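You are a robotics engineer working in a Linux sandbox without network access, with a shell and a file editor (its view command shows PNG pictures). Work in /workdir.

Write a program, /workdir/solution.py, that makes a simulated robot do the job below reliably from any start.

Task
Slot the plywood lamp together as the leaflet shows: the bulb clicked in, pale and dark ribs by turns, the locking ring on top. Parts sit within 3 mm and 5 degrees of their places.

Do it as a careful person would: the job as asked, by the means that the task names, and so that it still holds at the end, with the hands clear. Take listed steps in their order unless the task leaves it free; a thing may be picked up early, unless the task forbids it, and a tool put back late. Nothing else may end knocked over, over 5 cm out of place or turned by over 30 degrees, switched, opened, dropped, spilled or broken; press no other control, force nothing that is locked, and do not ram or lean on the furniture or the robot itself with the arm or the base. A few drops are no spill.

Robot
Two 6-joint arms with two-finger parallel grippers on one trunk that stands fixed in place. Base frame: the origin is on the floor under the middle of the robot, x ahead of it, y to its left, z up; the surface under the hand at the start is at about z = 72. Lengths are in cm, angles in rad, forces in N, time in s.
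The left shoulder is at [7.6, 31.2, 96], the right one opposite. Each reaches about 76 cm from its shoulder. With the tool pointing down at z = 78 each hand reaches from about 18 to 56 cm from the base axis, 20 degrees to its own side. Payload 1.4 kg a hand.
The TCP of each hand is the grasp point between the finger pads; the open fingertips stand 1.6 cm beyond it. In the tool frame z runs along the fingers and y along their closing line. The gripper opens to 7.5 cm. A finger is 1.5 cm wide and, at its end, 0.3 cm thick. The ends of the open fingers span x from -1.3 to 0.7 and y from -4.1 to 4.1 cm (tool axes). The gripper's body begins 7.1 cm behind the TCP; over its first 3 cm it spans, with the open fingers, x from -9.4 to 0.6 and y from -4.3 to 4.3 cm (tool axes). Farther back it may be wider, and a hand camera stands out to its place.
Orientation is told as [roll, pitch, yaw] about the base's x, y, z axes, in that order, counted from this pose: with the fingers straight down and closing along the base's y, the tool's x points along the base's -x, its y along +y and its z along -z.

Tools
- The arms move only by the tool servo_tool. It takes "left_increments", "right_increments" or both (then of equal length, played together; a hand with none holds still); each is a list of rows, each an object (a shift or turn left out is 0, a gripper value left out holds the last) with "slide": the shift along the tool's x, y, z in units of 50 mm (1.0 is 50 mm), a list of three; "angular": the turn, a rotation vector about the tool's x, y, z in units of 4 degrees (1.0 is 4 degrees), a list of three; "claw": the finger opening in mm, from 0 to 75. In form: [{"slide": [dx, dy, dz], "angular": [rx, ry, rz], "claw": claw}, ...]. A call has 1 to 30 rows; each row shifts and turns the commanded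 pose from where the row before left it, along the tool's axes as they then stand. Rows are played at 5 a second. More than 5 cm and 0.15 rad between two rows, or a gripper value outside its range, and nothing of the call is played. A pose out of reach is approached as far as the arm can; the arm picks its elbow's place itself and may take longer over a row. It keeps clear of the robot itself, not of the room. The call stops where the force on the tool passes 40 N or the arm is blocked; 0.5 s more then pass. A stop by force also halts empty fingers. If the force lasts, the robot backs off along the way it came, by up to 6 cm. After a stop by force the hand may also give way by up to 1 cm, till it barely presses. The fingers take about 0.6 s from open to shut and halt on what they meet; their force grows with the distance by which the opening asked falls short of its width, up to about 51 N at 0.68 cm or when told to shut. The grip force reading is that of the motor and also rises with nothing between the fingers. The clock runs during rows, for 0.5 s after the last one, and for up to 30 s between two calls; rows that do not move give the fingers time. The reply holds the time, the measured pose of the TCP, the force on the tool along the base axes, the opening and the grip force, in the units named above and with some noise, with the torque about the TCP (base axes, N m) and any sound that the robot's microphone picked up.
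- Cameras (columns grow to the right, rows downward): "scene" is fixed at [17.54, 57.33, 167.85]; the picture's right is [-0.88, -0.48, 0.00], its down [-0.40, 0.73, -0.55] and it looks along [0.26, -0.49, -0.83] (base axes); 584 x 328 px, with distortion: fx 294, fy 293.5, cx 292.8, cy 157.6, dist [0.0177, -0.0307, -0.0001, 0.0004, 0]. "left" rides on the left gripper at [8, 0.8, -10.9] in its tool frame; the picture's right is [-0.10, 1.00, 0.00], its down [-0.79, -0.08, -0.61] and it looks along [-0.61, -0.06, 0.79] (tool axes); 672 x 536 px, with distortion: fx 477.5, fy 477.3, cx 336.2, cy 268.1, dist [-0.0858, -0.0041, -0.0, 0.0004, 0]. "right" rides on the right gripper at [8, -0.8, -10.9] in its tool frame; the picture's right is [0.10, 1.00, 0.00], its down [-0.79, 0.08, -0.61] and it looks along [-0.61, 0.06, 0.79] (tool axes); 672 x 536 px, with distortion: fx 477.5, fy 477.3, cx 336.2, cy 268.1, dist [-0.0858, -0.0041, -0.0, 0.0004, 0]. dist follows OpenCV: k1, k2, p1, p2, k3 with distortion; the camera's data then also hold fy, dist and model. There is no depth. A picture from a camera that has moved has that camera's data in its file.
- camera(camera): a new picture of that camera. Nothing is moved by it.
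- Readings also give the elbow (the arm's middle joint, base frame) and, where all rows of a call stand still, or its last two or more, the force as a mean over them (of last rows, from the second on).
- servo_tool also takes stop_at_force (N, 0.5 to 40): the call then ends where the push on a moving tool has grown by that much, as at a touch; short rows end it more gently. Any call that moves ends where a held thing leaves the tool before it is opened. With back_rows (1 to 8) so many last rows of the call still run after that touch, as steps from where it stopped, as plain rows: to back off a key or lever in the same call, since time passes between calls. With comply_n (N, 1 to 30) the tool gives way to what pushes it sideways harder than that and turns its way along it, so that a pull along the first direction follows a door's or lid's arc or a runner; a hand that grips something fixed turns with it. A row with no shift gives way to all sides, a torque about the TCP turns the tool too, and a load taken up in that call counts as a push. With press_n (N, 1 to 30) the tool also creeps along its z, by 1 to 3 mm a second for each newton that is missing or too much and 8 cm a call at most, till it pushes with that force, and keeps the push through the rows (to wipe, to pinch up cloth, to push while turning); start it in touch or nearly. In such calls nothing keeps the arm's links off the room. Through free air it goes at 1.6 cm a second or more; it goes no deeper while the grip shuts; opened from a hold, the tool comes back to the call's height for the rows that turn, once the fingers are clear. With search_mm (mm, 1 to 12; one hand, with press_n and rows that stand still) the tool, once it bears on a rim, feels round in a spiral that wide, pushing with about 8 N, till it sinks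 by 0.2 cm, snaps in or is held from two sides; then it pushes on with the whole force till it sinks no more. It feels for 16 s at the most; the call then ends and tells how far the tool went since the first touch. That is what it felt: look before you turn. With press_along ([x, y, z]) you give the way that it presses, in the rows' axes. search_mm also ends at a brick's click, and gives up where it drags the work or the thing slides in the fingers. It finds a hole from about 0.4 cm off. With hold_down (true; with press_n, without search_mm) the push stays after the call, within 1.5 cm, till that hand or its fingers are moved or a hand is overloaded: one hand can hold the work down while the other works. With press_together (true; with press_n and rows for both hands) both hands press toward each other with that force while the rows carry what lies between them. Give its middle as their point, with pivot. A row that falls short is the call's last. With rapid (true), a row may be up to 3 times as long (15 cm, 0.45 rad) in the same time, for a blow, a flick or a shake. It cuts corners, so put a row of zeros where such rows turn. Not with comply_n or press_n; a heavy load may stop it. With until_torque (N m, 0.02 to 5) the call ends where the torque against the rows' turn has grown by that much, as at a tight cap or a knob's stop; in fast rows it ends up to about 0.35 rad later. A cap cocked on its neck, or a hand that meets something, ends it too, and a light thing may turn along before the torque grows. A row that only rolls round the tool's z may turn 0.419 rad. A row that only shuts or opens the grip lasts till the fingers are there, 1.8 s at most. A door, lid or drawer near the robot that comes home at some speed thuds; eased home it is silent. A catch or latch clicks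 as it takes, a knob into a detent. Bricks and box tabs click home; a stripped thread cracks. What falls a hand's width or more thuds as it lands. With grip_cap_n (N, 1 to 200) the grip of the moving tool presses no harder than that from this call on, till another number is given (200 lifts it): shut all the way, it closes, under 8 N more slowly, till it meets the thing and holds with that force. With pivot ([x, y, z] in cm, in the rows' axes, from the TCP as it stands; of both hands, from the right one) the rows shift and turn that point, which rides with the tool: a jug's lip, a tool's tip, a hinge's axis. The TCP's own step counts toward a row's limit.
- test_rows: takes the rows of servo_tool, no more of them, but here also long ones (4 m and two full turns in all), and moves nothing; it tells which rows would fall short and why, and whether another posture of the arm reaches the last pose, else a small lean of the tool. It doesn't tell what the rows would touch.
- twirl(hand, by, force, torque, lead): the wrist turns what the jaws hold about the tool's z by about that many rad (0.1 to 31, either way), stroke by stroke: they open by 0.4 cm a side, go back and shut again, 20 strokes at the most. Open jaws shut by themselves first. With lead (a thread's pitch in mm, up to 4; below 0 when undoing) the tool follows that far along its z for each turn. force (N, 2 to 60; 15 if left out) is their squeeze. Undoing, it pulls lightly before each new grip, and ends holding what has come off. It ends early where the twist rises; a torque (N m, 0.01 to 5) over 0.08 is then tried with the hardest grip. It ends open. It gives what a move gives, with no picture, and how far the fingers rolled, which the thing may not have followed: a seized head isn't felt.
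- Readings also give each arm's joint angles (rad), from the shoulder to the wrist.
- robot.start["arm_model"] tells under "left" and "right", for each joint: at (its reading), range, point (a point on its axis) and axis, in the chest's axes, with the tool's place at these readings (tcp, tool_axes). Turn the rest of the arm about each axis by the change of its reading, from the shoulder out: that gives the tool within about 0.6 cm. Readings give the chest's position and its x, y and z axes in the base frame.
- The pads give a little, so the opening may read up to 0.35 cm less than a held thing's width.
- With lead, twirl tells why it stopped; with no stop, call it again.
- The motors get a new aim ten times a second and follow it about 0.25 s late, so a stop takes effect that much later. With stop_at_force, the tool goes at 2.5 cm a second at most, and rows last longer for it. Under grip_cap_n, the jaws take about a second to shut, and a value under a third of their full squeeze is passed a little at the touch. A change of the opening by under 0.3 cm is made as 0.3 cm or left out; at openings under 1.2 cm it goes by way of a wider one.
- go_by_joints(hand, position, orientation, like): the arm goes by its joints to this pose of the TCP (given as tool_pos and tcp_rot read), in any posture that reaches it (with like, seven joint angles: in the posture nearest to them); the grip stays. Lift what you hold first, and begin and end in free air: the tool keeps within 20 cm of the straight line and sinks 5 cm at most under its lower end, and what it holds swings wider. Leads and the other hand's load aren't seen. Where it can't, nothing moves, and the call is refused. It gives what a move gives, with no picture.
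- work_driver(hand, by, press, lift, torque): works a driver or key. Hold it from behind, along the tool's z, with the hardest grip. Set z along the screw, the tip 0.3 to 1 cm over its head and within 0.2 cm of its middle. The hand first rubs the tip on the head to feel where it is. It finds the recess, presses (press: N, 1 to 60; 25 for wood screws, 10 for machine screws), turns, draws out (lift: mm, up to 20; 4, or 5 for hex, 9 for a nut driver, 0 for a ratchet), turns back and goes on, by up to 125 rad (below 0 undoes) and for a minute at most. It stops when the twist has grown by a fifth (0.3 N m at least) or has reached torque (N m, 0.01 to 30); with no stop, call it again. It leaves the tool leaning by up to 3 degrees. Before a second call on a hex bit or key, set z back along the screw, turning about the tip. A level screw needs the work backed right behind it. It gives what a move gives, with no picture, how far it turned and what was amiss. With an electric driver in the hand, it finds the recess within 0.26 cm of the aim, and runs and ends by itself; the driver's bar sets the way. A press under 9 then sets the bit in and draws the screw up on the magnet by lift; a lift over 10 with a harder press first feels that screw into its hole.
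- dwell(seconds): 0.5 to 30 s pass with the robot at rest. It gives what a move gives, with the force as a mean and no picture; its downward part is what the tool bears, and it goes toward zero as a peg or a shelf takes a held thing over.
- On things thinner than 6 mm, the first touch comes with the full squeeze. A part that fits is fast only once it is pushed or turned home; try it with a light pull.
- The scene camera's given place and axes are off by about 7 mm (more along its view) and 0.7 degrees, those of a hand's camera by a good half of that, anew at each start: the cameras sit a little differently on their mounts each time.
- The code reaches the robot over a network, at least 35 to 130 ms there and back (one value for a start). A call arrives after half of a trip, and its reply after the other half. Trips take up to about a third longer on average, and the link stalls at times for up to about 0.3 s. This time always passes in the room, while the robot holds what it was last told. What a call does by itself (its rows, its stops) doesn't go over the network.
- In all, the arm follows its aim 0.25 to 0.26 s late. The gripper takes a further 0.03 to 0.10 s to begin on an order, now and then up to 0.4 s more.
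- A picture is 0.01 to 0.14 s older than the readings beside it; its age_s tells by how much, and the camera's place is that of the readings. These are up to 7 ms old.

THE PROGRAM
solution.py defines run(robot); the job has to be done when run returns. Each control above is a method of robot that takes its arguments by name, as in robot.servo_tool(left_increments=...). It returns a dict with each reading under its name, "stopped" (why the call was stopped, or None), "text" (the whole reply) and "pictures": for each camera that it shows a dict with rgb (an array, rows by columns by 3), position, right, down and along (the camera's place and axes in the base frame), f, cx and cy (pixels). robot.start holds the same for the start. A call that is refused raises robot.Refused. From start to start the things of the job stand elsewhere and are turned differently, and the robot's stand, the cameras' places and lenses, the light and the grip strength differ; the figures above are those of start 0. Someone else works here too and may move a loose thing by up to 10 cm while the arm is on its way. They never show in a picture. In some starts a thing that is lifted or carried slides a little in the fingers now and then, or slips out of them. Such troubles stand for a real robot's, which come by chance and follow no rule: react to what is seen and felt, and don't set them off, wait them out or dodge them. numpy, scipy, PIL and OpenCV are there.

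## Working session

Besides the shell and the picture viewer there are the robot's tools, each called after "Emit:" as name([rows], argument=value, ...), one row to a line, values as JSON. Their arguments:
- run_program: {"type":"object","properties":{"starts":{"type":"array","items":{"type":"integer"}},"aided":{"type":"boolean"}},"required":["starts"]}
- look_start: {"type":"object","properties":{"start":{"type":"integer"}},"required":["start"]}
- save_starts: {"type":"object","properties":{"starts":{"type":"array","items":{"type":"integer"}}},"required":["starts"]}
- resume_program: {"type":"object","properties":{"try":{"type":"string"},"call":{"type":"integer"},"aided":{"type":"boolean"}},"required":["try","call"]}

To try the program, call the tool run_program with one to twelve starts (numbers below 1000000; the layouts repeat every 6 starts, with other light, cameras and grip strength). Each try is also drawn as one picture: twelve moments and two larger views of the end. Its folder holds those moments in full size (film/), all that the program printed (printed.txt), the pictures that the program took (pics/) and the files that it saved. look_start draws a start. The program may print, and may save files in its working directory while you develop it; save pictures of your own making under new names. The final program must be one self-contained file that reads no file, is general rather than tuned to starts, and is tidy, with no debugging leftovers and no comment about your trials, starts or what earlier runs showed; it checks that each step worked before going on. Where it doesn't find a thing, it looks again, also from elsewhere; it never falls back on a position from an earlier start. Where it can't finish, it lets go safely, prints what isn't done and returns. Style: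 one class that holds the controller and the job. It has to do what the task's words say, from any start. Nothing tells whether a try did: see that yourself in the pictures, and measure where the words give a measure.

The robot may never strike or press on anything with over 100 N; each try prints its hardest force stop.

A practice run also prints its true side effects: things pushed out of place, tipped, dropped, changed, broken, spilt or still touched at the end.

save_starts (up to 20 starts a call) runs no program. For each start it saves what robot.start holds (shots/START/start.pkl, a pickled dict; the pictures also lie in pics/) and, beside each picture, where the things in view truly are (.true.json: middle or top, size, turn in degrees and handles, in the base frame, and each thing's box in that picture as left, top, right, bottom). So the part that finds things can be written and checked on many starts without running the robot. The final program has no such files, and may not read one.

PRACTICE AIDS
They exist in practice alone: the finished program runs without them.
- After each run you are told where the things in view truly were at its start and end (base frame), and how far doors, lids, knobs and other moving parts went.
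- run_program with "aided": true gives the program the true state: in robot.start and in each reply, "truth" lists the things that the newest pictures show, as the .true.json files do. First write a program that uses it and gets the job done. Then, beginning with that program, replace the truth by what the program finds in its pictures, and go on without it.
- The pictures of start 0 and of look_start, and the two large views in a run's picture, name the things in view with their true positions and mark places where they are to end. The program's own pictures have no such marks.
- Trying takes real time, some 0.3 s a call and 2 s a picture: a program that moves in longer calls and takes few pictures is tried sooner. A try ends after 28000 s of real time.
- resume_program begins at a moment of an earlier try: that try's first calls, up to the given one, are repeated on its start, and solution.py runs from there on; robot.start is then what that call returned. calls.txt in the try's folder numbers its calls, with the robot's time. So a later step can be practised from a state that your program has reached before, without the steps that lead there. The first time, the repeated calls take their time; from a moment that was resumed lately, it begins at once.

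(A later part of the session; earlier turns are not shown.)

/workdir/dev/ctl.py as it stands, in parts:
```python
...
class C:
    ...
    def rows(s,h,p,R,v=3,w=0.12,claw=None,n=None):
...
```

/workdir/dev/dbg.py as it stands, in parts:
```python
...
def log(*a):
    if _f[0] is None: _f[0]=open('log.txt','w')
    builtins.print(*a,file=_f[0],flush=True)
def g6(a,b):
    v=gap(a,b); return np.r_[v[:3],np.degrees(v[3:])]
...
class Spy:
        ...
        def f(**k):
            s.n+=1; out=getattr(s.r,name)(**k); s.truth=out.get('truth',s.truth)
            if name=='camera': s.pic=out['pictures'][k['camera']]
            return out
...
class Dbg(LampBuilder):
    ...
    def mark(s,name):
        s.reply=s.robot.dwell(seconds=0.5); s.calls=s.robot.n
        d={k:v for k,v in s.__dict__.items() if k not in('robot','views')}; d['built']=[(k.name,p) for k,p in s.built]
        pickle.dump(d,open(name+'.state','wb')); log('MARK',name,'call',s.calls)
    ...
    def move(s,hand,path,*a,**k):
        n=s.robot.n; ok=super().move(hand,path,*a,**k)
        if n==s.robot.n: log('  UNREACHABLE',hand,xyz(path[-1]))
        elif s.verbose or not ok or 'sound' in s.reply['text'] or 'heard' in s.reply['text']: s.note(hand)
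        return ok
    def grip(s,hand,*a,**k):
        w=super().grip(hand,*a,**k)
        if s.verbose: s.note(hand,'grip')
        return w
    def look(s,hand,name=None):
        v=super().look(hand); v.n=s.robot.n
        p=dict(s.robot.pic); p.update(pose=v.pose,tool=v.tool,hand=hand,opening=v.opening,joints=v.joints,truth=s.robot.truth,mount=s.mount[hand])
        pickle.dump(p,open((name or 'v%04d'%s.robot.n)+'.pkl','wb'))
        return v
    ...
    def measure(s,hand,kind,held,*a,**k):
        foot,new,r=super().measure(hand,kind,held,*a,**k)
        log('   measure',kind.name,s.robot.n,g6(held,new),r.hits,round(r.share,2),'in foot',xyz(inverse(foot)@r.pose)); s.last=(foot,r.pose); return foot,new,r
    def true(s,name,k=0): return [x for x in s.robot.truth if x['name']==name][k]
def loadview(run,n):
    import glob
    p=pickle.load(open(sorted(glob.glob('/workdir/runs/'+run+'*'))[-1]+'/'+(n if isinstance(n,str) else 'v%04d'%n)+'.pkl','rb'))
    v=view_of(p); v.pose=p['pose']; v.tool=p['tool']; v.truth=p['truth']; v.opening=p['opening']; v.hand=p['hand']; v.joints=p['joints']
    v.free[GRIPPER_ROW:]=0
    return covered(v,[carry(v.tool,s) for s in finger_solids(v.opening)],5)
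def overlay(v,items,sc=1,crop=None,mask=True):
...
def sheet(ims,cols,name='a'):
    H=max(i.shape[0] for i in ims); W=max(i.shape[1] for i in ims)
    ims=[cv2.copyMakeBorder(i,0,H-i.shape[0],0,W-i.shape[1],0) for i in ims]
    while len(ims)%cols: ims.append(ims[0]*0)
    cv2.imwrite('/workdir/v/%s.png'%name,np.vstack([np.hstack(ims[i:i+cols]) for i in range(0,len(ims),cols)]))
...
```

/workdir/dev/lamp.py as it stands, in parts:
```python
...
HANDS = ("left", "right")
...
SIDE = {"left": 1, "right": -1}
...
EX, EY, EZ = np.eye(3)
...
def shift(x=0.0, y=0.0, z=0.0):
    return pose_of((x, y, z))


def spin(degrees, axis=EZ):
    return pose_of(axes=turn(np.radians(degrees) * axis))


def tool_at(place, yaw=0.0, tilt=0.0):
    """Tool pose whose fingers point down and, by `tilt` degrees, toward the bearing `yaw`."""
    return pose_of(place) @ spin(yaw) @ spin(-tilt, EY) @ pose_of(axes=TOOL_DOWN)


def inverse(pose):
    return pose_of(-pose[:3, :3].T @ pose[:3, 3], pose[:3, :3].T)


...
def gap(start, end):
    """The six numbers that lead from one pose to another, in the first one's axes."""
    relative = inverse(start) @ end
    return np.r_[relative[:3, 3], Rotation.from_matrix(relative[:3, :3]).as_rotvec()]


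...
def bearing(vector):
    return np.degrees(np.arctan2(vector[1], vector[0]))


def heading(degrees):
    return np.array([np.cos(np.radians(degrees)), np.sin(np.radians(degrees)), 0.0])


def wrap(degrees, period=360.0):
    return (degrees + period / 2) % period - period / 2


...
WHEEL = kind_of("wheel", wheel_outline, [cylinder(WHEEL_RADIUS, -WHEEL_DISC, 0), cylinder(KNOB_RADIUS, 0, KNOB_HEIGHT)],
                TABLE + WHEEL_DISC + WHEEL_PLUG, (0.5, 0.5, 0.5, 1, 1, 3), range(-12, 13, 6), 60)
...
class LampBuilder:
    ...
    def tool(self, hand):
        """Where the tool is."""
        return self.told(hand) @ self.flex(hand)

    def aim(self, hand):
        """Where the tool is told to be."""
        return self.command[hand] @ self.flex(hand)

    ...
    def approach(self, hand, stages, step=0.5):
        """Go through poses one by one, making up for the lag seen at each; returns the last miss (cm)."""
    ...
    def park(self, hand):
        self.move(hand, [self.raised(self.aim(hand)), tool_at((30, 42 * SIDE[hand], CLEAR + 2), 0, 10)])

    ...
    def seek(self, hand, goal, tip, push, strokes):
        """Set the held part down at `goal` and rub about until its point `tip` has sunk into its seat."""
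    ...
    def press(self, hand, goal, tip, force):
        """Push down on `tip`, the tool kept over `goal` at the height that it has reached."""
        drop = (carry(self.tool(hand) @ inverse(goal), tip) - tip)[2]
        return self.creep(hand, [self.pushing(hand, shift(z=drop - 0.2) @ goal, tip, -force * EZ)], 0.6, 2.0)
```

```bash
cd /workdir && cat dev/p4_ctl.py dev/p5_job.py
```

```text
Trouble = RuntimeError


class LampBuilder:
    """Drives both arms, keeps track of the parts and builds the lamp.

    Poses are true poses in the base frame; `told` marks what the robot itself reports."""

    def __init__(self, robot):
        self.robot = robot
        self.reply = robot.start
        self.chain = {hand: chain_of(robot.start, hand) for hand in HANDS}
        self.faults = {hand: np.zeros(10) for hand in HANDS}
        self.command = {hand: self.told(hand) for hand in HANDS}
        self.told_mount = {hand: inverse(self.told(hand)) @ camera_pose(robot.start["pictures"][hand]) for hand in HANDS}
        self.mount = dict(self.told_mount)
        self.lead = np.eye(4)  # by how much the working hand is aimed beyond its goal, against friction
        self.foot = shift(42, 0, TABLE + FOOT_HEIGHT)
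        self.last_seen = {}  # of each loose part, by name
        self.built = []  # the parts in the lamp, with their poses in the foot's frame

    # -------------------------------------------------------------- moving

    def told(self, hand):
        return pose_of(self.reply[hand + "_tool_pos"],
                       Rotation.from_euler("xyz", self.reply[hand + "_tcp_rot"]).as_matrix() @ TOOL_DOWN)

    def joints(self, hand):
        return np.array(self.reply[hand + "_joint angles"])[JOINTS]

    def opening(self, hand):
        return self.reply[hand + "_width"]

    def flex(self, hand, joints=None):
        return flex(self.chain[hand], self.joints(hand) if joints is None else joints, self.faults[hand])

    def tool(self, hand):
        """Where the tool is."""
        return self.told(hand) @ self.flex(hand)

    def aim(self, hand):
        """Where the tool is told to be."""
        return self.command[hand] @ self.flex(hand)

    def command_for(self, hand, goal, joints):
        """The command that brings the tool to a true pose, its joint angles and their margin."""
        for _ in range(3):
            command = goal @ inverse(self.flex(hand, joints))
            joints, margin = solve_joints(self.chain[hand], command, joints)
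        return command, joints, margin

    def margin(self, hand, goal):
        """How easily the hand reaches a pose (rad from a joint limit; negative: not at all)."""
        return self.command_for(hand, goal, solve_joints(self.chain[hand], goal)[0])[2]

    def rows_for(self, hand, path, step, twist):
        """Servo rows along straight legs through the poses of `path`, and the commands they reach."""
        rows, commands = [], []
        start, command, joints = self.aim(hand), self.command[hand], self.joints(hand)
        for goal in path:
            leg = gap(start, goal)
            count = int(np.ceil(max(np.linalg.norm(leg[:3]) / step, np.linalg.norm(leg[3:]) / np.radians(twist), 1e-3)))
            for k in range(1, count + 1):
                target, joints, margin = self.command_for(hand, between(start, goal, k / count), joints)
                if margin < 0.005:
                    return None, None
                change, command = gap(command, target), target
                rows.append({"slide": list(change[:3] / 5), "angular": list(np.degrees(change[3:]) / 4)})
                commands.append(command)
            start = goal
        return rows, commands

    def move(self, hand, path, step=3.0, twist=6.0, claw=None, rest=0, **options):
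        """Follow a path at `step` cm and `twist` degrees a row; False if it was not played to its end."""
        rows, commands = self.rows_for(hand, path, step, twist)
        if rows is None:
            return False
        if claw is not None:
            rows[0]["claw"] = 10 * claw
        rows, commands = rows + [{}] * rest, commands + commands[-1:] * rest
        for k in range(0, len(rows), 30):
            self.reply = self.robot.servo_tool(**{hand + "_increments": rows[k:k + 30]}, **options)
            self.command[hand] = commands[k:k + 30][-1]
            if self.reply["stopped"] or "out of reach" in self.reply["text"]:
                self.command[hand] = self.told(hand)
                return False
        return True

    def creep(self, hand, path, step=0.4, twist=1.5, rest=1):
        return self.move(hand, [self.lead @ goal for goal in path], step, twist, rest=rest)

    def approach(self, hand, stages, step=0.5):
        """Go through poses one by one, making up for the lag seen at each; returns the last miss (cm)."""
        self.lead = np.eye(4)
        for stage in stages:
            if not self.creep(hand, [stage], step, 2.0):
                raise Trouble(f"the {hand} hand is kept from its goal")
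            self.lead = stage @ inverse(self.tool(hand)) @ self.lead
        return np.linalg.norm(gap(self.tool(hand), stages[-1])[:3])

    def pushing(self, hand, goal, point, force):
        """The aim with which the soft arm, held at `goal`, pushes with `force` (N) at `point`."""
        joints = self.joints(hand)
        pose, points, axes = forward(self.chain[hand], joints)
        torques = np.cross(axes, point - points) @ force / 100
        return forward(self.chain[hand], joints + torques / STIFFNESS)[0] @ inverse(pose) @ goal

    def grip(self, hand, opening, force=200):
        self.reply = self.robot.servo_tool(**{hand + "_increments": [{"claw": 10 * opening}]}, grip_cap_n=force)
        return self.opening(hand)

    # -------------------------------------------------------------- looking

    def look(self, hand):
        view = view_of(self.robot.camera(camera=hand)["pictures"][hand])
        view.hand, view.joints, view.opening = hand, self.joints(hand), self.opening(hand)
        return self.place_view(view)

    def place_view(self, view):
        """Give a view its true pose and mask the gripper, by the present calibration."""
        hand = view.hand
        view.tool = view.told @ inverse(self.told_mount[hand]) @ self.flex(hand, view.joints)
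        view.pose = view.tool @ self.mount[hand]
        view.free = np.ones_like(view.free)
        view.free[GRIPPER_ROW:] = 0
        return covered(view, [carry(view.tool, solid) for solid in finger_solids(view.opening)], 5)

    def viewpoint(self, hand, target, yaw, tilt, distance, angle=24.0, roll=0.0):
        """Tool pose that shows `target` at `angle` degrees from the fingers' direction."""
        axes = tool_at((0, 0, 0), yaw, tilt) @ spin(roll, EX)
        sight = distance * np.array([-np.sin(np.radians(angle)), 0, np.cos(np.radians(angle))])
        return pose_of(target) @ axes @ pose_of(-sight - self.mount[hand][:3, 3])

    def calibrate_mount(self, hand, views):
        """Where the camera sits on the hand, from the fingers' silhouette."""
        brightest = np.minimum(np.max([view.layers[BRIGHT] for view in views], axis=0), 130)
        blend = SimpleNamespace(**{**vars(views[0]), "layers": (brightest, 0 * brightest), "pose": np.eye(4),
                                   "free": np.ones_like(views[0].free)})
        outline = placed(inverse(self.told_mount[hand]), finger_outline(blend.opening))
        result = fit([blend], lambda eye: outline, np.eye(4), (0.3, 0.3, 0.5, 0.2, 0.2, 0.2), (40, 25, 15, 8, 4, 2, 2))
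        if result.share < 0.6:
            raise RuntimeError(f"the {hand} camera does not show its fingers")
        self.mount[hand] = self.told_mount[hand] @ inverse(result.pose)

    def calibrate_arms(self, sightings):
        """Both arms' joint offsets and sag, from sightings (view, foot in the camera's frame)."""
        def foot_from(view, relative, faults):
            hand = view.hand
            bend = flex(self.chain[hand], view.joints, faults[HANDS.index(hand)])
            return view.told @ inverse(self.told_mount[hand]) @ bend @ self.mount[hand] @ relative

        def misses(x):
            foot, faults = first @ shift(x[20], x[21]) @ spin(x[22]), x[:20].reshape(2, 10)
            errors = np.array([gap(foot, foot_from(*sighting, faults)) for sighting in sightings])
            return np.r_[(errors / [0.12, 0.12, 0.12, 0.004, 0.004, 0.004]).ravel(), x[:20] / spread]

        def unturned(view, relative):
            yaw = bearing((inverse(first) @ foot_from(view, relative, none))[:2, 0])
            return view, relative @ spin(wrap(yaw, 30) - yaw)

        spread, none = np.tile(np.radians([1.5, 3, 3, 4, 3, 4, 2, 1.5, 1.5, 1.5]), 2), np.zeros((2, 10))
        first = upright(foot_from(*sightings[0], none), TABLE + FOOT_HEIGHT)
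        sightings = [unturned(*sighting) for sighting in sightings]
        result = least_squares(misses, np.zeros(23), x_scale=np.r_[spread, 1, 1, 1])
        self.faults = dict(zip(HANDS, result.x[:20].reshape(2, 10)))
        self.foot = first @ shift(*result.x[20:22]) @ spin(result.x[22])
        return np.abs(result.fun[:-20]).max()

    def circle_foot(self, hand):
        """Look at the foot from several sides, above all parts; returns the views and sightings."""
        views, sightings = [], []
        for yaw, tilt, roll, angle in ((40, 12, 0, 22), (5, 12, 0, 22), (15, 25, 12, 18), (40, 30, 0, 14),
                                       (70, 20, -10, 18), (80, 12, 0, 22), (40, 18, 0, 30)):
            low, high = (self.viewpoint(hand, self.foot[:3, 3], -SIDE[hand] * yaw, tilt, distance, angle, SIDE[hand] * roll)
                         for distance in (20, 40))
            goal = between(low, high, (CLEAR - low[2, 3]) / (high[2, 3] - low[2, 3]))
            if self.move(hand, [goal], claw=7.5, rest=1):
                views.append(self.look(hand))
                foot = spot_foot(views[-1])
                if foot is not None:
                    sightings.append((views[-1], inverse(views[-1].pose) @ foot))
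                    self.foot = upright(foot, TABLE + FOOT_HEIGHT)
        return views, sightings

    def park(self, hand):
        self.move(hand, [self.raised(self.aim(hand)), tool_at((30, 42 * SIDE[hand], CLEAR + 2), 0, 10)])

    @staticmethod
    def raised(pose, height=CLEAR):
        return shift(z=max(0.0, height - pose[2, 3])) @ pose

    def calibrate(self):
        views, sightings = [], []
        self.park("right")
        for hand in HANDS:
            own_views, own_sightings = self.circle_foot(hand)
            self.calibrate_mount(hand, own_views)
            views, sightings = views + own_views, sightings + own_sightings
            self.park(hand)
        worst = self.calibrate_arms(sightings)
        return worst, len(sightings), [self.place_view(view) for view in views]

    def locate(self, view, outline_of, guess, slack, radius=0.0, yaws=(0,)):
        """Fit a thing to a view, after a search round the guess if a radius is given."""
        starts = search(view, outline_of, guess, radius, yaws) if radius else [guess]
        return max((fit([view], outline_of, start, slack) for start in starts), key=lambda result: result.hits)

    # -------------------------------------------------------------- finding

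    def shoulder_bearing(self, hand, pose):
        return bearing(pose[:3, 3] - self.chain[hand].points[0])

    def survey(self, kind, views):
        """The best find of a part in any of the views, anywhere within reach."""
        finds = []
        for view in views:
            result = self.locate(view, kind.outline, shift(45, 0, kind.level), kind.slack, 50, kind.yaws)
            if self.is_sure(kind, result) and 22 < result.pose[0, 3] < 72:
                finds.append(result)
                if result.share > 0.9:
                    break
        return max(finds, key=lambda result: result.hits * result.share).pose if finds else None

    @staticmethod
    def is_sure(kind, result, share=0.75):
        return result.share > share and result.hits >= kind.least

    def find(self, hand, kind, tilt, distance):
        """Look for a part where it was last seen, then all round there."""
        last = upright(self.last_seen[kind.name], kind.level)
        yaw = self.shoulder_bearing(hand, last)
        for aside, farther in ((0, 0), (0, 10), (9, 8), (-9, 8)):
            target = last[:3, 3] + aside * heading(yaw + 90)
            goal = self.viewpoint(hand, target, yaw, tilt, distance + farther)
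            if self.move(hand, [self.raised(self.aim(hand)), self.raised(goal)], claw=7.5, rest=1):
                result = self.locate(self.look(hand), kind.outline, last, kind.slack, 14, kind.yaws)
                if self.is_sure(kind, result):
                    self.last_seen[kind.name] = result.pose
                    return result.pose
        raise Trouble(f"the {kind.name} is not to be found")

    def lamp_solids(self, foot):
        return [carry(foot @ pose, solid) for kind, pose in self.built for solid in kind.solids]

    def see_foot(self, view, solids=()):
        """The foot's pose as this view shows it."""
        for radius, yaws in ((1.2, (0,)), (12, range(-12, 13, 6))):
            clear = covered(view, self.lamp_solids(self.foot) + list(solids))
            outline = lambda eye: foot_outline(eye, recess=len(self.built) < 2)
            result = self.locate(clear, outline, self.foot, (1, 1, 1, 1, 1, 2), radius, yaws)
            if result.share > 0.6 and result.hits > 50:
                self.foot = upright(result.pose, TABLE + FOOT_HEIGHT)
                return result.pose
        raise Trouble("the lamp's foot is not to be seen")

    def post_watch(self, hand, direction):
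        """Send a hand to where it sees the whole lamp from the given side."""
        goal = self.viewpoint(hand, self.foot[:3, 3] + 8 * EZ, direction + 180, 25, 37, 28)
        if not self.move(hand, [self.raised(self.aim(hand)), goal], claw=7.5, rest=1):
            raise Trouble(f"the {hand} hand cannot get a view of the lamp")

    def measure(self, hand, kind, held, cameras, slack, outline_of=None):
        """The foot's pose and the held part's pose in the tool's frame, from one or both hands' cameras."""
        tool, foot, views = self.tool(hand), self.foot, []
        solids = [carry(shift(z=-slide) @ tool @ held, solid) for solid in kind.solids for slide in (0, 0.6)]
        for camera in cameras:
            view = self.look(camera)
            if camera == hand:
                foot = self.see_foot(view, solids)
            else:
                view = covered(view, [carry(tool, solid) for solid in hand_solids(self.opening(hand))], 5)
                view.pose = foot @ inverse(self.see_foot(view, solids)) @ view.pose
            views.append(view)
        results = [fit(views, outline_of or kind.outline, shift(z=-slide) @ tool @ held, slack, (10, 6, 4, 3, 2))
                   for slide in (0, 0.4, 0.8, 1.2, -0.4)]
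        best = max(results, key=lambda result: result.hits)
        return foot, inverse(tool) @ best.pose, best

    def find_rack(self, hand):
        side = SIDE[hand]
        for yaw in (0, 22, -22):
            if self.move(hand, [tool_at((33, 29 * side, CLEAR + 4), yaw * side, 22)], claw=7.5, rest=1):
                middle = shift(60, 28 * side, RACK.level) @ spin(180)
                result = self.locate(self.look(hand), RACK.outline, middle, RACK.slack, 25, range(-39, 40, 3))
                if self.is_sure(RACK, result, 0.65):
                    return result.pose
        raise Trouble(f"no rack is to be found on the {hand}")

    # -------------------------------------------------------------- picking and fitting

    def pick(self, hand, kind, grasp_of, opening, width, tilt, distance):
        """Grasp a part; returns its pose in the tool's frame."""
        for _ in range(4):
            pose = self.find(hand, kind, tilt, distance)
            for back in (5.0, 0.0):
                grasp = grasp_of(pose)
                goal = grasp @ shift(z=-back)
                if back:
                    self.move(hand, [self.raised(goal), goal], claw=opening, rest=1)
                else:
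                    self.approach(hand, [grasp @ shift(z=-1), grasp], 1.0)
                result = self.locate(self.look(hand), kind.outline, pose, kind.slack, 1.0)
                if not self.is_sure(kind, result, 0.6):
                    break
                pose = result.pose
            else:
                self.approach(hand, [grasp_of(pose)] * 2)
                if abs(self.grip(hand, 0) - width) < 0.45:
                    held = inverse(self.tool(hand)) @ pose
                    return held
                self.grip(hand, opening)
            self.move(hand, [self.aim(hand) @ shift(z=-5)])
        raise Trouble(f"the {kind.name} cannot be grasped")

    def facing(self, hand, pose):
        """A round part's pose, turned so that its x axis points away from the hand's shoulder."""
        return pose @ spin(self.shoulder_bearing(hand, pose) - bearing(pose[:2, 0]))

    def seek(self, hand, goal, tip, push, strokes):
        """Set the held part down at `goal` and rub about until its point `tip` has sunk into its seat."""
        def sunk():
            return (tip - carry(self.tool(hand) @ inverse(goal), tip))[2]

        def bearing_on(sway):
            return self.pushing(hand, pose_of(0.15 * (sway - EZ)) @ goal, tip, 1.2 * sway - push * EZ)

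        self.creep(hand, [shift(z=-0.15) @ goal, bearing_on(0 * EZ)], 0.25)
        enough = min(sunk() + 0.3, 0.45)
        for stroke in strokes:
            if sunk() > enough:
                break
            self.creep(hand, [bearing_on(sway) for sway in stroke], 0.3)
        return sunk() > enough

    def press(self, hand, goal, tip, force):
        """Push down on `tip`, the tool kept over `goal` at the height that it has reached."""
        drop = (carry(self.tool(hand) @ inverse(goal), tip) - tip)[2]
        return self.creep(hand, [self.pushing(hand, shift(z=drop - 0.2) @ goal, tip, -force * EZ)], 0.6, 2.0)
```

```bash
cd /workdir && cat dev/dbg.py dev/build.sh; echo ------; cat solution.py
```

```text
import pickle, builtins, time, sys
import numpy as np, cv2
import lamp
from lamp import *
np.set_printoptions(precision=2,suppress=True,linewidth=220)
_f=[None]
def log(*a):
    if _f[0] is None: _f[0]=open('log.txt','w')
    builtins.print(*a,file=_f[0],flush=True)
def g6(a,b):
    v=gap(a,b); return np.r_[v[:3],np.degrees(v[3:])]
def w6(a,b):
    v=(gap(a,b).reshape(2,3)@a[:3,:3].T).ravel(); return np.r_[v[:3],np.degrees(v[3:])]
def xyz(p): return np.r_[p[:3,3],bearing(p[:2,0]),np.degrees(np.arccos(min(1,abs(p[2,2]))))]
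class Spy:
    "counts calls like calls.txt and keeps the last picture"
    def __init__(s,r): s.r=r; s.start=r.start; s.Refused=r.Refused; s.n=0; s.truth=r.start.get('truth'); s.pic=None
    def __getattr__(s,name):
        def f(**k):
            s.n+=1; out=getattr(s.r,name)(**k); s.truth=out.get('truth',s.truth)
            if name=='camera': s.pic=out['pictures'][k['camera']]
            return out
        return f
STATE=('chain','faults','command','told_mount','mount','foot')
class Dbg(LampBuilder):
    verbose=True
    def __init__(s,robot,state=None):
        robot=Spy(robot); s.tag=''
        if state is None: super().__init__(robot)
        else:
            s.__dict__.update(pickle.load(open('/workdir/runs/'+state+'.state','rb'))); s.robot=robot; robot.n=s.calls
            for k,v in dict(lead=np.eye(4),last_seen={},built=[]).items(): s.__dict__.setdefault(k,v)
            s.built=[(getattr(lamp,k.upper()),p) for k,p in s.built]
    def mark(s,name):
        s.reply=s.robot.dwell(seconds=0.5); s.calls=s.robot.n
        d={k:v for k,v in s.__dict__.items() if k not in('robot','views')}; d['built']=[(k.name,p) for k,p in s.built]
        pickle.dump(d,open(name+'.state','wb')); log('MARK',name,'call',s.calls)
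    def note(s,hand,what=''):
        ex=[l for l in s.reply['text'].split('\n') if not l.startswith(('t:','left_','right_','chest')) and 'joints allow' not in l and not l.startswith(('stops so far','stopped in'))]
        log(' ',s.robot.n,what,hand[0],'at',s.tool(hand)[:3,3],'lag',w6(s.aim(hand),s.tool(hand)),'F',s.reply[hand+'_force'],'w',s.opening(hand),(s.reply['stopped'] or '')[:90],ex or '')
    def move(s,hand,path,*a,**k):
        n=s.robot.n; ok=super().move(hand,path,*a,**k)
        if n==s.robot.n: log('  UNREACHABLE',hand,xyz(path[-1]))
        elif s.verbose or not ok or 'sound' in s.reply['text'] or 'heard' in s.reply['text']: s.note(hand)
        return ok
    def grip(s,hand,*a,**k):
        w=super().grip(hand,*a,**k)
        if s.verbose: s.note(hand,'grip')
        return w
    def look(s,hand,name=None):
        v=super().look(hand); v.n=s.robot.n
        p=dict(s.robot.pic); p.update(pose=v.pose,tool=v.tool,hand=hand,opening=v.opening,joints=v.joints,truth=s.robot.truth,mount=s.mount[hand])
        pickle.dump(p,open((name or 'v%04d'%s.robot.n)+'.pkl','wb'))
        return v
    def jlag(s,hand,what=''):
        "joint lag (deg) and joint torque from the force reading"
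        p,pts,ax=forward(s.chain[hand],s.joints(hand)); J=np.c_[np.cross(ax,p[:3,3]-pts),ax].T
        lag=np.linalg.solve(J,(gap(s.told(hand),s.command[hand]).reshape(2,3)@s.told(hand)[:3,:3].T).ravel())
        tau=J.T@np.r_[np.array(s.reply[hand+'_force'])/100,s.reply[hand+'_wrist_torque']]
        log('   J',what,np.degrees(lag),tau); return lag,tau
    def locate(s,view,o,guess,slack,radius=0.0,yaws=(0,)):
        r=super().locate(view,o,guess,slack,radius,yaws)
        if s.verbose: log('   locate',getattr(o,'__name__',''),getattr(view,'n',''),'r',radius,w6(guess,r.pose),r.hits,round(r.share,2))
        return r
    def measure(s,hand,kind,held,*a,**k):
        foot,new,r=super().measure(hand,kind,held,*a,**k)
        log('   measure',kind.name,s.robot.n,g6(held,new),r.hits,round(r.share,2),'in foot',xyz(inverse(foot)@r.pose)); s.last=(foot,r.pose); return foot,new,r
    def true(s,name,k=0): return [x for x in s.robot.truth if x['name']==name][k]
def loadview(run,n):
    import glob
    p=pickle.load(open(sorted(glob.glob('/workdir/runs/'+run+'*'))[-1]+'/'+(n if isinstance(n,str) else 'v%04d'%n)+'.pkl','rb'))
    v=view_of(p); v.pose=p['pose']; v.tool=p['tool']; v.truth=p['truth']; v.opening=p['opening']; v.hand=p['hand']; v.joints=p['joints']
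    v.free[GRIPPER_ROW:]=0
    return covered(v,[carry(v.tool,s) for s in finger_solids(v.opening)],5)
def overlay(v,items,sc=1,crop=None,mask=True):
    im=v.rgb.astype(np.uint8)[...,::-1].copy()
    if mask: im[(cv2.dilate(v.free,np.ones((3,3)))>0)&(v.free==0)]=(255,128,0)
    im=cv2.resize(im,None,fx=sc,fy=sc,interpolation=cv2.INTER_CUBIC)
    for outline_of,pose in items:
        o=outline_of((inverse(pose)@v.pose)[:3,3]); uv,n=draw(v,o,inverse(v.pose)@pose)
        for (a,b),k in zip(uv,o[:,9]):
            if abs(a)<2000 and abs(b)<2000: cv2.circle(im,(int(((a+.5)*sc-.5)*16),int(((b+.5)*sc-.5)*16)),16,[(0,255,0),(255,0,255),(0,0,255),(0,200,255)][int(k)],-1,cv2.LINE_AA,4)
    if crop is not None: x,y,w,h=[int(c*sc) for c in crop]; im=im[max(y,0):max(y,0)+h,max(x,0):max(x,0)+w]
    return cv2.rotate(im,cv2.ROTATE_180)
def sheet(ims,cols,name='a'):
    H=max(i.shape[0] for i in ims); W=max(i.shape[1] for i in ims)
    ims=[cv2.copyMakeBorder(i,0,H-i.shape[0],0,W-i.shape[1],0) for i in ims]
    while len(ims)%cols: ims.append(ims[0]*0)
    cv2.imwrite('/workdir/v/%s.png'%name,np.vstack([np.hstack(ims[i:i+cols]) for i in range(0,len(ims),cols)]))
def replaced(run,state='cal'):
    "views of a run, placed with the calibration of a saved state"
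    import glob
    d=sorted(glob.glob('/workdir/runs/'+run+'*'))[-1]
    c=LampBuilder.__new__(LampBuilder); c.__dict__.update(pickle.load(open(d+'/'+state+'.state','rb')))
    out=[]
    for f in sorted(glob.glob(d+'/v*.pkl')):
        n=int(f[-8:-4])
        if n<c.calls: v=c.place_view(loadview(run,n)); v.n=n; out.append(v)
    return c,out
cd /workdir/dev; cat p[0-9]*.py > lamp.py
------
import sys; sys.path.insert(0,'/workdir/dev')
from dbg import *
def spiral(turns,top):
    t=np.arange(1,8*turns+1); s=[top*(k/len(t))*heading(45*k) for k in t]; return [s[k:k+2] for k in range(0,len(s),2)]
def run(robot):
    c=Dbg(robot,'011_start0/bulbdone'); h='right'
    c.park('left'); c.park('right')
    c.racks={}
    for k in HANDS: t=time.time(); c.racks[k]=c.find_rack(k); log(xyz(c.racks[k]@shift(7.75)),time.time()-t)
    c.park('left')
    G=tool_at((0,0,-4),0,45)
    turned=lambda p,yaw:p@spin(yaw-bearing(p[:2,0]))
    held=c.pick(h,TUBE,lambda p:turned(p,10)@G,7.5,5,30,36)
    held=held@spin(10-bearing((c.tool(h)@held)[:2,0])); log('held',g6(inverse(G),held)); c.look(h,'t0')
    c.move(h,[shift(z=8)@c.aim(h)],step=1.5)
    seat=lambda f:turned(f,30)@shift(z=16)
    c.move(h,[seat(c.foot)@shift(z=5)@inverse(held)],rest=1)
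    c.post_watch('left',125)
    for z in(1.6,):
        foot,held,r=c.measure(h,TUBE,held,['left'],(.5,.5,.7,1.5,1.5,.01)); log(c.true('diffuser tube'))
        c.approach(h,[seat(foot)@shift(z=z)@inverse(held)],.8)
    foot,held,r=c.measure(h,TUBE,held,['left'],(.5,.5,.7,1.5,1.5,.01)); log(c.true('diffuser tube'))
    c.mark('tube')
    goal=seat(foot)@inverse(held); tip=foot[:3,3]
    def where(s=''): log('   >',s,g6(seat(foot)@shift(z=-16),c.tool(h)@held@shift(z=-16)))
    c.approach(h,[shift(z=z)@goal for z in(1.1,.7,.3)]); where()
    def strokes():
        for s in spiral(4,2): where(); yield s
    c.verbose=False
    log(c.seek(h,goal,tip,2,strokes())); where('end'); c.verbose=True
    for k in range(3): c.press(h,goal,tip,3); where('press')
    c.look('left','t1'); log(c.true('diffuser tube'))
    c.move(h,[c.tool(h)],step=1); c.grip(h,7.5); c.move(h,[c.aim(h)@shift(z=-7)],step=1.5); c.look('left','t2'); log(c.true('diffuser tube'))
    c.built.append((TUBE,shift(z=14.6))); c.mark('tubedone')
    G=tool_at((0,0,2.0),0,18)
    held=c.pick(h,WHEEL,lambda p:c.facing(h,p)@G,4.2,2.16,10,28); c.look(h,'w0')
    c.move(h,[c.raised(c.aim(h),96)],step=2)
    top=c.foot@shift(z=14.6+.6); yaw=wrap(bearing(top[:2,0])+bearing(c.tool(h)[:2,1])-90-bearing((c.tool(h)@held)[:2,0])-36,30)+36
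    top=top@spin(bearing((c.tool(h)@held)[:2,0])-bearing(c.tool(h)[:2,1])+90+yaw-bearing(top[:2,0])); log('yaw',yaw,xyz(top))
    c.move(h,[top@shift(z=4)@inverse(held)],rest=1)
    foot,held,r=c.measure(h,WHEEL,held,['left'],(.5,.5,.7,1.5,1.5,2)); log(c.true('notched wheel'))
    c.top=top; c.held=held; c.mark('wheel')
    g=c.viewpoint('left',top[:3,3]+3*EZ,-55,52,30,33); c.move('left',[g],rest=1); c.look('left','w1')
```

```bash
cd /workdir && cat > /tmp/a.py <<'E'
import sys; sys.path.insert(0,'/workdir/dev')
from dbg import *
v=loadview('012','w1')
sheet([overlay(v,[],sc=2,mask=False)],1)
E
python3 /tmp/a.py; tail -20 runs/012_start0/log.txt; ls start0/pics
```

```text
{'name': 'diffuser tube', 'centre': [43.7, -4.6, 81.0], 'size': [5.0, 5.0, 16.0], 'yaw': -81.0, 'tilt': 0, 'foot_top_z': [73.0, 89.0]}
MARK tubedone call 111
  112  r at [ 29.97 -29.1   95.14] lag [ 0.1   0.15  0.14 -0.1  -0.23 -0.43] F [-0.9, 0.7, 0.2] w 7.51  
   locate wheel_outline 113 r 14 [-0.04 -0.62 -0.08 -0.72  0.12  0.14] 162 1.0
  114  r at [ 34.6  -30.22  80.49] lag [ 0.2   0.04  0.41  0.23 -0.21 -0.12] F [-0.4, 0.2, 0.6] w 4.19  
   locate wheel_outline 115 r 1.0 [ 0.01  0.14 -0.09 -0.17 -0.02 -0.15] 142 0.99
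  116  r at [ 35.67 -30.18  76.51] lag [ 0.04 -0.    0.32  0.13 -0.27 -0.32] F [-0.1, 0.6, 1.8] w 4.19  
  117  r at [ 35.65 -30.17  75.15] lag [-0.26  0.02  0.24  0.16  0.54 -0.39] F [-1.5, 0.6, -0.9] w 4.19  
   locate wheel_outline 118 r 1.0 [-0.01  0.14 -0.04  0.02 -0.05  0.25] 145 0.99
  119  r at [ 35.7  -30.12  75.2 ] lag [-0.24 -0.07  0.01  0.13  0.63 -0.36] F [-2.1, 0.6, 0.3] w 4.19  
  120  r at [ 35.95 -30.    75.22] lag [-0.22 -0.02  0.03  0.13  0.57 -0.18] F [1.1, 0.4, -0.7] w 4.19  
  121 grip r at [ 35.96 -30.01  75.22] lag [-0.21 -0.03  0.03  0.13  0.57 -0.18] F [0.8, -0.5, -0.8] w 2.03  
  123  r at [ 36.13 -30.04  95.72] lag [-0.04 -0.05 -0.28  0.14  0.62 -0.3 ] F [-0.3, -0.3, -1.4] w 2.03  
yaw 43.926289236837604 [43.32 -4.35 89.6  58.12  0.  ]
  124  r at [43.56 -4.64 95.63] lag [ 0.26 -0.34  0.    0.16 -0.19 -0.65] F [2.1, 0.6, -0.4] w 2.03  
   locate <lambda> 125 r 1.2 [-0.    0.   -0.09 -0.12  0.53  0.01] 209 1.0
   measure wheel 125 [-0.11  0.1   0.07 -0.    0.3  -0.43] 140 0.99 in foot [ 0.13 -0.37 19.27 58.92  0.09]
{'name': 'notched wheel', 'centre': [43.9, -5.0, 94.0], 'size': [13.0, 13.0, 3.4], 'yaw': -33.0, 'tilt': 0, 'foot_top_z': [92.2, 95.7]}
MARK wheel call 126
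  127  l at [33.63  8.54 94.56] lag [-0.03  0.02 -0.17  0.64  0.18  0.02] F [0.8, -0.1, 0.2] w 7.51  
000_left.json
000_left.png
000_right.json
000_right.png
000_scene.json
000_scene.png
```

View /workdir/v/a.png

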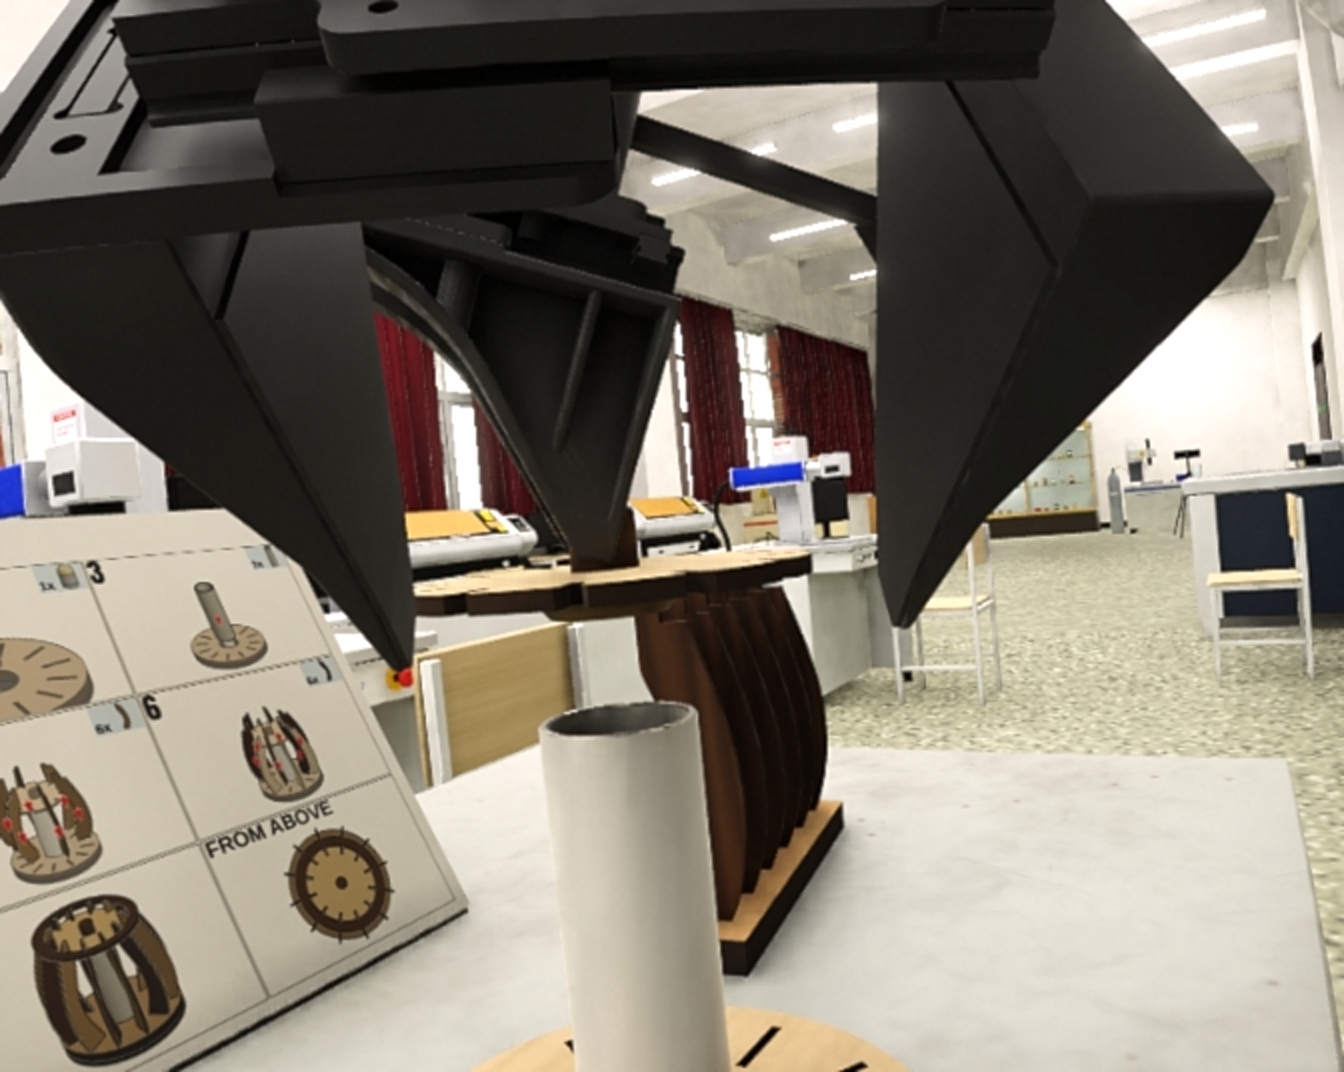

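```bash
cd /workdir && cat > /tmp/a.py <<'E'
import sys; sys.path.insert(0,'/workdir/dev')
from dbg import *
v=loadview('012','w1')
v.rgb=255*(v.rgb/255)**0.5
sheet([overlay(v,[],sc=5,mask=False,crop=(250,160,230,110))],1)
E
python3 /tmp/a.py
cat > solution.py <<'E'
import sys; sys.path.insert(0,'/workdir/dev')
from dbg import *
def spiral(turns,top):
    t=np.arange(1,8*turns+1); s=[top*(k/len(t))*heading(45*k) for k in t]; return [s[k:k+2] for k in range(0,len(s),2)]
def run(robot):
    c=Dbg(robot,'012_start0/wheel'); h='right'
    held=c.held
    foot,held,r=c.measure(h,WHEEL,held,['left'],(.5,.5,.7,1.5,1.5,2)); log(c.true('notched wheel'))
    v=c.look('left','a0')
    seat=lambda f,w: f@shift(z=15.2)@spin(bearing((inverse(f)@w)[:2,0])-wrap(bearing((inverse(f)@w)[:2,0]),30))
    S=seat(foot,r.pose)
    c.approach(h,[S@shift(z=2)@inverse(held)],.8)
    foot,held,r=c.measure(h,WHEEL,held,['left'],(.5,.5,.7,1.5,1.5,2)); log(c.true('notched wheel'))
    S=seat(foot,r.pose)
    goal=S@inverse(held); tip=S[:3,3]-.8*EZ
    def where(s=''): log('   >',s,g6(S,c.tool(h)@held))
    c.approach(h,[shift(z=z)@goal for z in(1.6,1.3,1.0)]); where()
    c.look('left','a1');log(c.true('notched wheel'),c.true('diffuser tube'))
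    G=shift(z=.8)@goal
    def strokes():
        for s in spiral(4,1.5): where(); yield s
    c.verbose=False
    log(c.seek(h,G,tip+.8*EZ,1.5,strokes())); where('end'); c.verbose=True
    for k in range(3): c.press(h,goal,tip,3); where('press')
    c.look('left','a2'); log(c.true('notched wheel'),c.true('diffuser tube'))
    foot,held,r=c.measure(h,WHEEL,held,['left'],(.5,.5,.7,1.5,1.5,2))
    c.move(h,[c.tool(h)],step=1); c.grip(h,4.2); c.move(h,[c.aim(h)@shift(z=-7)],step=1.5); c.look('left','a3'); log(c.true('notched wheel'),c.true('diffuser tube'))
    c.built.append((WHEEL,shift(z=15.2))); c.park(h); c.mark('wheeldone')
E
```

```text
(no output)
```

View /workdir/v/a.png

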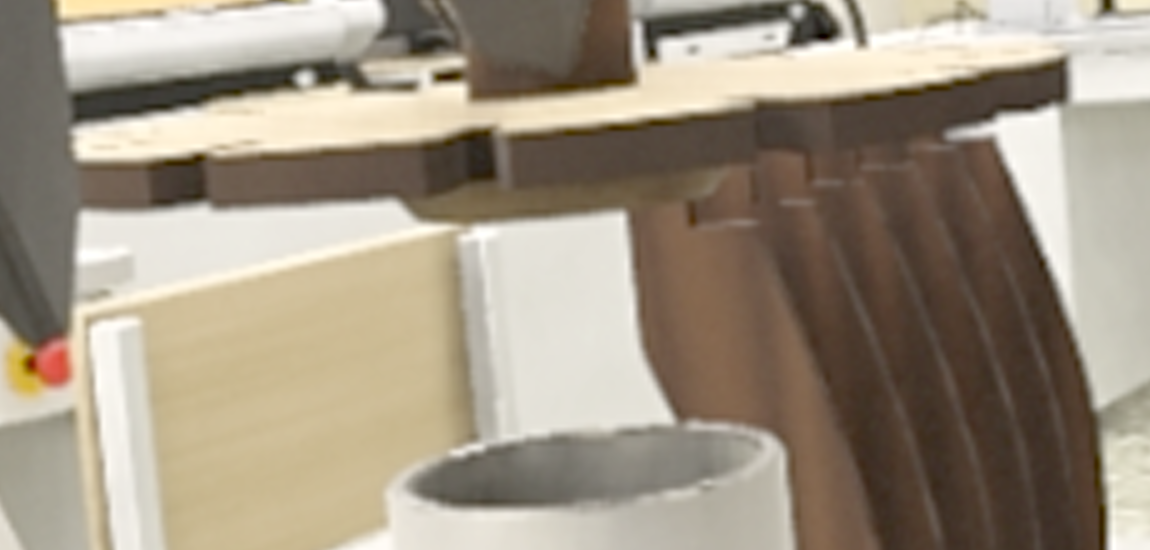

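Emit:
resume_program(try="012_start0", call=126, aided=true)

```text
start 0: the program ran to its end; ended at 213 s after 20 calls; force stops 0; side effects: none; picture: runs/013_start0/film.png
truly, at the start (base frame, cm): lamp foot middle [43.8, -4.6, 73.2], turned -92.0 degrees; diffuser tube middle [62.9, -6.5, 80.0], turned -101.0 degrees; notched wheel middle [36.1, -30.0, 73.7], turned -76.0 degrees; pale rib middle [56.8, 34.2, 81.9], turned 167.0 degrees; pale rib middle [56.0, 30.7, 81.9], turned 167.0 degrees; pale rib middle [55.1, 27.2, 81.9], turned 167.0 degrees; pale rib middle [54.3, 23.7, 81.9], turned 167.0 degrees; pale rib middle [53.5, 20.2, 81.9], turned 167.0 degrees; pale rib middle [52.7, 16.7, 81.9], turned 167.0 degrees; dark rib middle [51.6, -22.4, 81.9], turned -172.0 degrees; dark rib middle [52.1, -25.9, 81.9], turned -172.0 degrees; dark rib middle [52.7, -29.5, 81.9], turned -172.0 degrees; dark rib middle [53.2, -33.1, 81.9], turned -172.0 degrees; dark rib middle [53.7, -36.6, 81.9], turned -172.0 degrees; dark rib middle [54.2, -40.2, 81.9], turned -172.0 degrees; locking ring middle [34.5, 20.8, 73.3], turned -83.0 degrees
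truly, at the end (base frame, cm): lamp foot middle [43.8, -4.6, 73.2], turned -92.0 degrees; diffuser tube middle [43.7, -4.6, 81.0], turned -81.0 degrees; notched wheel middle [43.7, -4.7, 89.9], turned -32.0 degrees; pale rib middle [56.8, 34.2, 81.9], turned 167.0 degrees; pale rib middle [56.0, 30.7, 81.9], turned 167.0 degrees; pale rib middle [55.1, 27.2, 81.9], turned 167.0 degrees; pale rib middle [54.3, 23.7, 81.9], turned 167.0 degrees; pale rib middle [53.5, 20.2, 81.9], turned 167.0 degrees; pale rib middle [52.7, 16.7, 81.9], turned 167.0 degrees; dark rib middle [51.6, -22.4, 81.9], turned -172.0 degrees; dark rib middle [52.1, -25.9, 81.9], turned -172.0 degrees; dark rib middle [52.7, -29.5, 81.9], turned -172.0 degrees; dark rib middle [53.2, -33.1, 81.9], turned -172.0 degrees; dark rib middle [53.7, -36.6, 81.9], turned -172.0 degrees; dark rib middle [54.2, -40.2, 81.9], turned -172.0 degrees; locking ring middle [34.5, 20.8, 73.3], turned -83.0 degrees
```

```bash
cd /workdir && cut -c1-250 runs/013_start0/log.txt; tail -3 runs/013_start0/calls.txt | cut -c1-200
```

```text
   locate <lambda> 127 r 1.2 [ 0.02  0.03 -0.09 -0.11  0.52  0.  ] 209 1.0
   measure wheel 127 [-0.    0.01 -0.    0.55  2.74 -0.78] 139 0.98 in foot [ 0.13 -0.38 19.26 58.11  2.89]
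{'name': 'notched wheel', 'centre': [43.9, -5.0, 93.9], 'size': [13.0, 13.0, 3.4], 'yaw': -34.0, 'tilt': 3, 'foot_top_z': [91.9, 96.0]}
  129  r at [43.49 -4.64 93.13] lag [ 0.1  -0.31 -0.44 -0.67  0.65 -0.46] F [0.3, -0.1, -0.4] w 2.02  
   locate <lambda> 130 r 1.2 [ 0.   -0.   -0.09 -0.12  0.51  0.  ] 209 1.0
   measure wheel 130 [ 0.05  0.11 -0.03  0.03  0.16  0.05] 144 0.99 in foot [ 0.   -0.25 16.74 59.59  1.09]
{'name': 'notched wheel', 'centre': [43.8, -4.9, 91.4], 'size': [13.0, 13.0, 3.4], 'yaw': -33.0, 'tilt': 1, 'foot_top_z': [89.6, 93.3]}
  131  r at [43.56 -4.6  93.01] lag [ 0.08 -0.19 -0.19 -0.71  0.61 -0.32] F [-0.4, 0.7, 0.4] w 2.02  
  132  r at [43.37 -4.53 92.83] lag [-0.02 -0.31 -0.26 -1.02  0.88 -0.51] F [1.1, 0.9, -0.2] w 2.02  
  133  r at [43.48 -4.43 92.73] lag [-0.02 -0.33 -0.13 -0.77  0.73 -0.48] F [0.1, -0.1, -0.2] w 2.02  
   >  [-0.   -0.01  1.13  0.01 -0.28  0.03]
{'name': 'notched wheel', 'centre': [43.8, -4.7, 91.0], 'size': [13.0, 13.0, 3.4], 'yaw': -32.0, 'tilt': 0, 'foot_top_z': [89.3, 92.8]} {'name': 'diffuser tube', 'centre': [43.7, -4.6, 81.0], 'size': [5.0, 5.0, 16.0], 'yaw': -81.0, 'tilt': 0, 'foot_t
   >  [-0.15  0.08  0.3   0.18 -0.03  0.3 ]
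True
   > end [-0.15  0.08  0.3   0.18 -0.03  0.3 ]
  136  r at [43.33 -4.39 91.56] lag [ 0.32  0.04  0.83  0.74 -0.97 -0.22] F [0.1, 1.0, 3.6] w 2.02  
   > press [-0.05  0.13 -0.04  0.15 -0.2   0.24]
  137  r at [43.34 -4.38 91.55] lag [ 0.33  0.05  1.15  0.74 -0.98 -0.22] F [1.6, 1.1, 4.4] w 2.02  
   > press [-0.04  0.13 -0.05  0.15 -0.2   0.24]
  138  r at [43.34 -4.38 91.55] lag [ 0.33  0.05  1.16  0.74 -0.98 -0.22] F [0.9, 0.9, 4.6] w 2.02  
   > press [-0.04  0.13 -0.05  0.15 -0.2   0.24]
{'name': 'notched wheel', 'centre': [43.7, -4.7, 89.9], 'size': [13.0, 13.0, 3.4], 'yaw': -32.0, 'tilt': 0, 'foot_top_z': [88.2, 91.7]} {'name': 'diffuser tube', 'centre': [43.7, -4.6, 81.0], 'size': [5.0, 5.0, 16.0], 'yaw': -81.0, 'tilt': 0, 'foot_t
   locate <lambda> 140 r 1.2 [ 0.   -0.   -0.09 -0.12  0.51 -0.  ] 209 1.0
   measure wheel 140 [-0.03 -0.1   0.08  0.09 -0.07  0.01] 141 0.99 in foot [-0.06 -0.05 15.23 60.25  0.35]
  141  r at [43.38 -4.44 91.61] lag [ 0.04 -0.06  0.06 -0.   -0.   -0.11] F [-0.7, -0.7, 0.9] w 2.02  
  142 grip r at [43.33 -4.38 91.6 ] lag [-0.01 -0.    0.05 -0.   -0.    0.  ] F [0.3, -0.7, 0.3] w 4.21  
  143  r at [41.71 -6.24 97.78] lag [ 0.13 -0.01 -0.29 -0.36  0.39 -0.11] F [0.8, 1.2, -1.1] w 4.21  
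{'name': 'notched wheel', 'centre': [43.7, -4.7, 89.9], 'size': [13.0, 13.0, 3.4], 'yaw': -32.0, 'tilt': 0, 'foot_top_z': [88.2, 91.6]} {'name': 'diffuser tube', 'centre': [43.7, -4.6, 81.0], 'size': [5.0, 5.0, 16.0], 'yaw': -81.0, 'tilt': 0, 'foot_t
  145  r at [ 30.02 -42.02  97.09] lag [ 0.02 -0.02  0.09  0.02 -0.1   0.06] F [3.9, -0.5, 1.1] w 4.21  
MARK wheeldone call 146
144 208.1 s camera
145 211.5 s servo_tool
146 212.6 s dwell
```

```bash
cd /workdir && cat > solution.py <<'E'
import sys; sys.path.insert(0,'/workdir/dev')
from dbg import *
import re
def run(robot):
    c=Dbg(robot,'013_start0/wheeldone')
    c.park('left')
    for h in HANDS:
      s=SIDE[h]
      c.move(h,[tool_at((36,18*s,95),-20*s,40)])
      for yaw in (40,25,10):
        for y in (-2,2,6,10,14,18):
            cmd=c.command[h]; rows=[]
            for k in range(30):
                g=tool_at((40-.7*k,y*s,82.6),-yaw*s,45)
                ch=gap(cmd,g); cmd=g; rows.append({"slide": list(ch[:3] / 5), "angular": list(np.degrees(ch[3:]) / 4)})
            r=c.robot.test_rows(**{h+'_increments':rows})
            log(h,yaw,y,r['text'][:260].replace('\n',' | '))
      c.park(h)
E
```

```text
(no output)
```

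Emit:
resume_program(try="013_start0", call=146, aided=true)

```text
start 0: the program ran to its end; ended at 230 s after 41 calls; force stops 0; side effects: none; picture: runs/014_start0/film.png
truly, at the start (base frame, cm): lamp foot middle [43.8, -4.6, 73.2], turned -92.0 degrees; diffuser tube middle [62.9, -6.5, 80.0], turned -101.0 degrees; notched wheel middle [36.1, -30.0, 73.7], turned -76.0 degrees; pale rib middle [56.8, 34.2, 81.9], turned 167.0 degrees; pale rib middle [56.0, 30.7, 81.9], turned 167.0 degrees; pale rib middle [55.1, 27.2, 81.9], turned 167.0 degrees; pale rib middle [54.3, 23.7, 81.9], turned 167.0 degrees; pale rib middle [53.5, 20.2, 81.9], turned 167.0 degrees; pale rib middle [52.7, 16.7, 81.9], turned 167.0 degrees; dark rib middle [51.6, -22.4, 81.9], turned -172.0 degrees; dark rib middle [52.1, -25.9, 81.9], turned -172.0 degrees; dark rib middle [52.7, -29.5, 81.9], turned -172.0 degrees; dark rib middle [53.2, -33.1, 81.9], turned -172.0 degrees; dark rib middle [53.7, -36.6, 81.9], turned -172.0 degrees; dark rib middle [54.2, -40.2, 81.9], turned -172.0 degrees; locking ring middle [34.5, 20.8, 73.3], turned -83.0 degrees
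truly, at the end (base frame, cm): lamp foot middle [43.8, -4.6, 73.2], turned -92.0 degrees; diffuser tube middle [43.7, -4.6, 81.0], turned -81.0 degrees; notched wheel middle [43.7, -4.7, 89.9], turned -32.0 degrees; pale rib middle [56.8, 34.2, 81.9], turned 167.0 degrees; pale rib middle [56.0, 30.7, 81.9], turned 167.0 degrees; pale rib middle [55.1, 27.2, 81.9], turned 167.0 degrees; pale rib middle [54.3, 23.7, 81.9], turned 167.0 degrees; pale rib middle [53.5, 20.2, 81.9], turned 167.0 degrees; pale rib middle [52.7, 16.7, 81.9], turned 167.0 degrees; dark rib middle [51.6, -22.4, 81.9], turned -172.0 degrees; dark rib middle [52.1, -25.9, 81.9], turned -172.0 degrees; dark rib middle [52.7, -29.5, 81.9], turned -172.0 degrees; dark rib middle [53.2, -33.1, 81.9], turned -172.0 degrees; dark rib middle [53.7, -36.6, 81.9], turned -172.0 degrees; dark rib middle [54.2, -40.2, 81.9], turned -172.0 degrees; locking ring middle [34.5, 20.8, 73.3], turned -83.0 degrees
```

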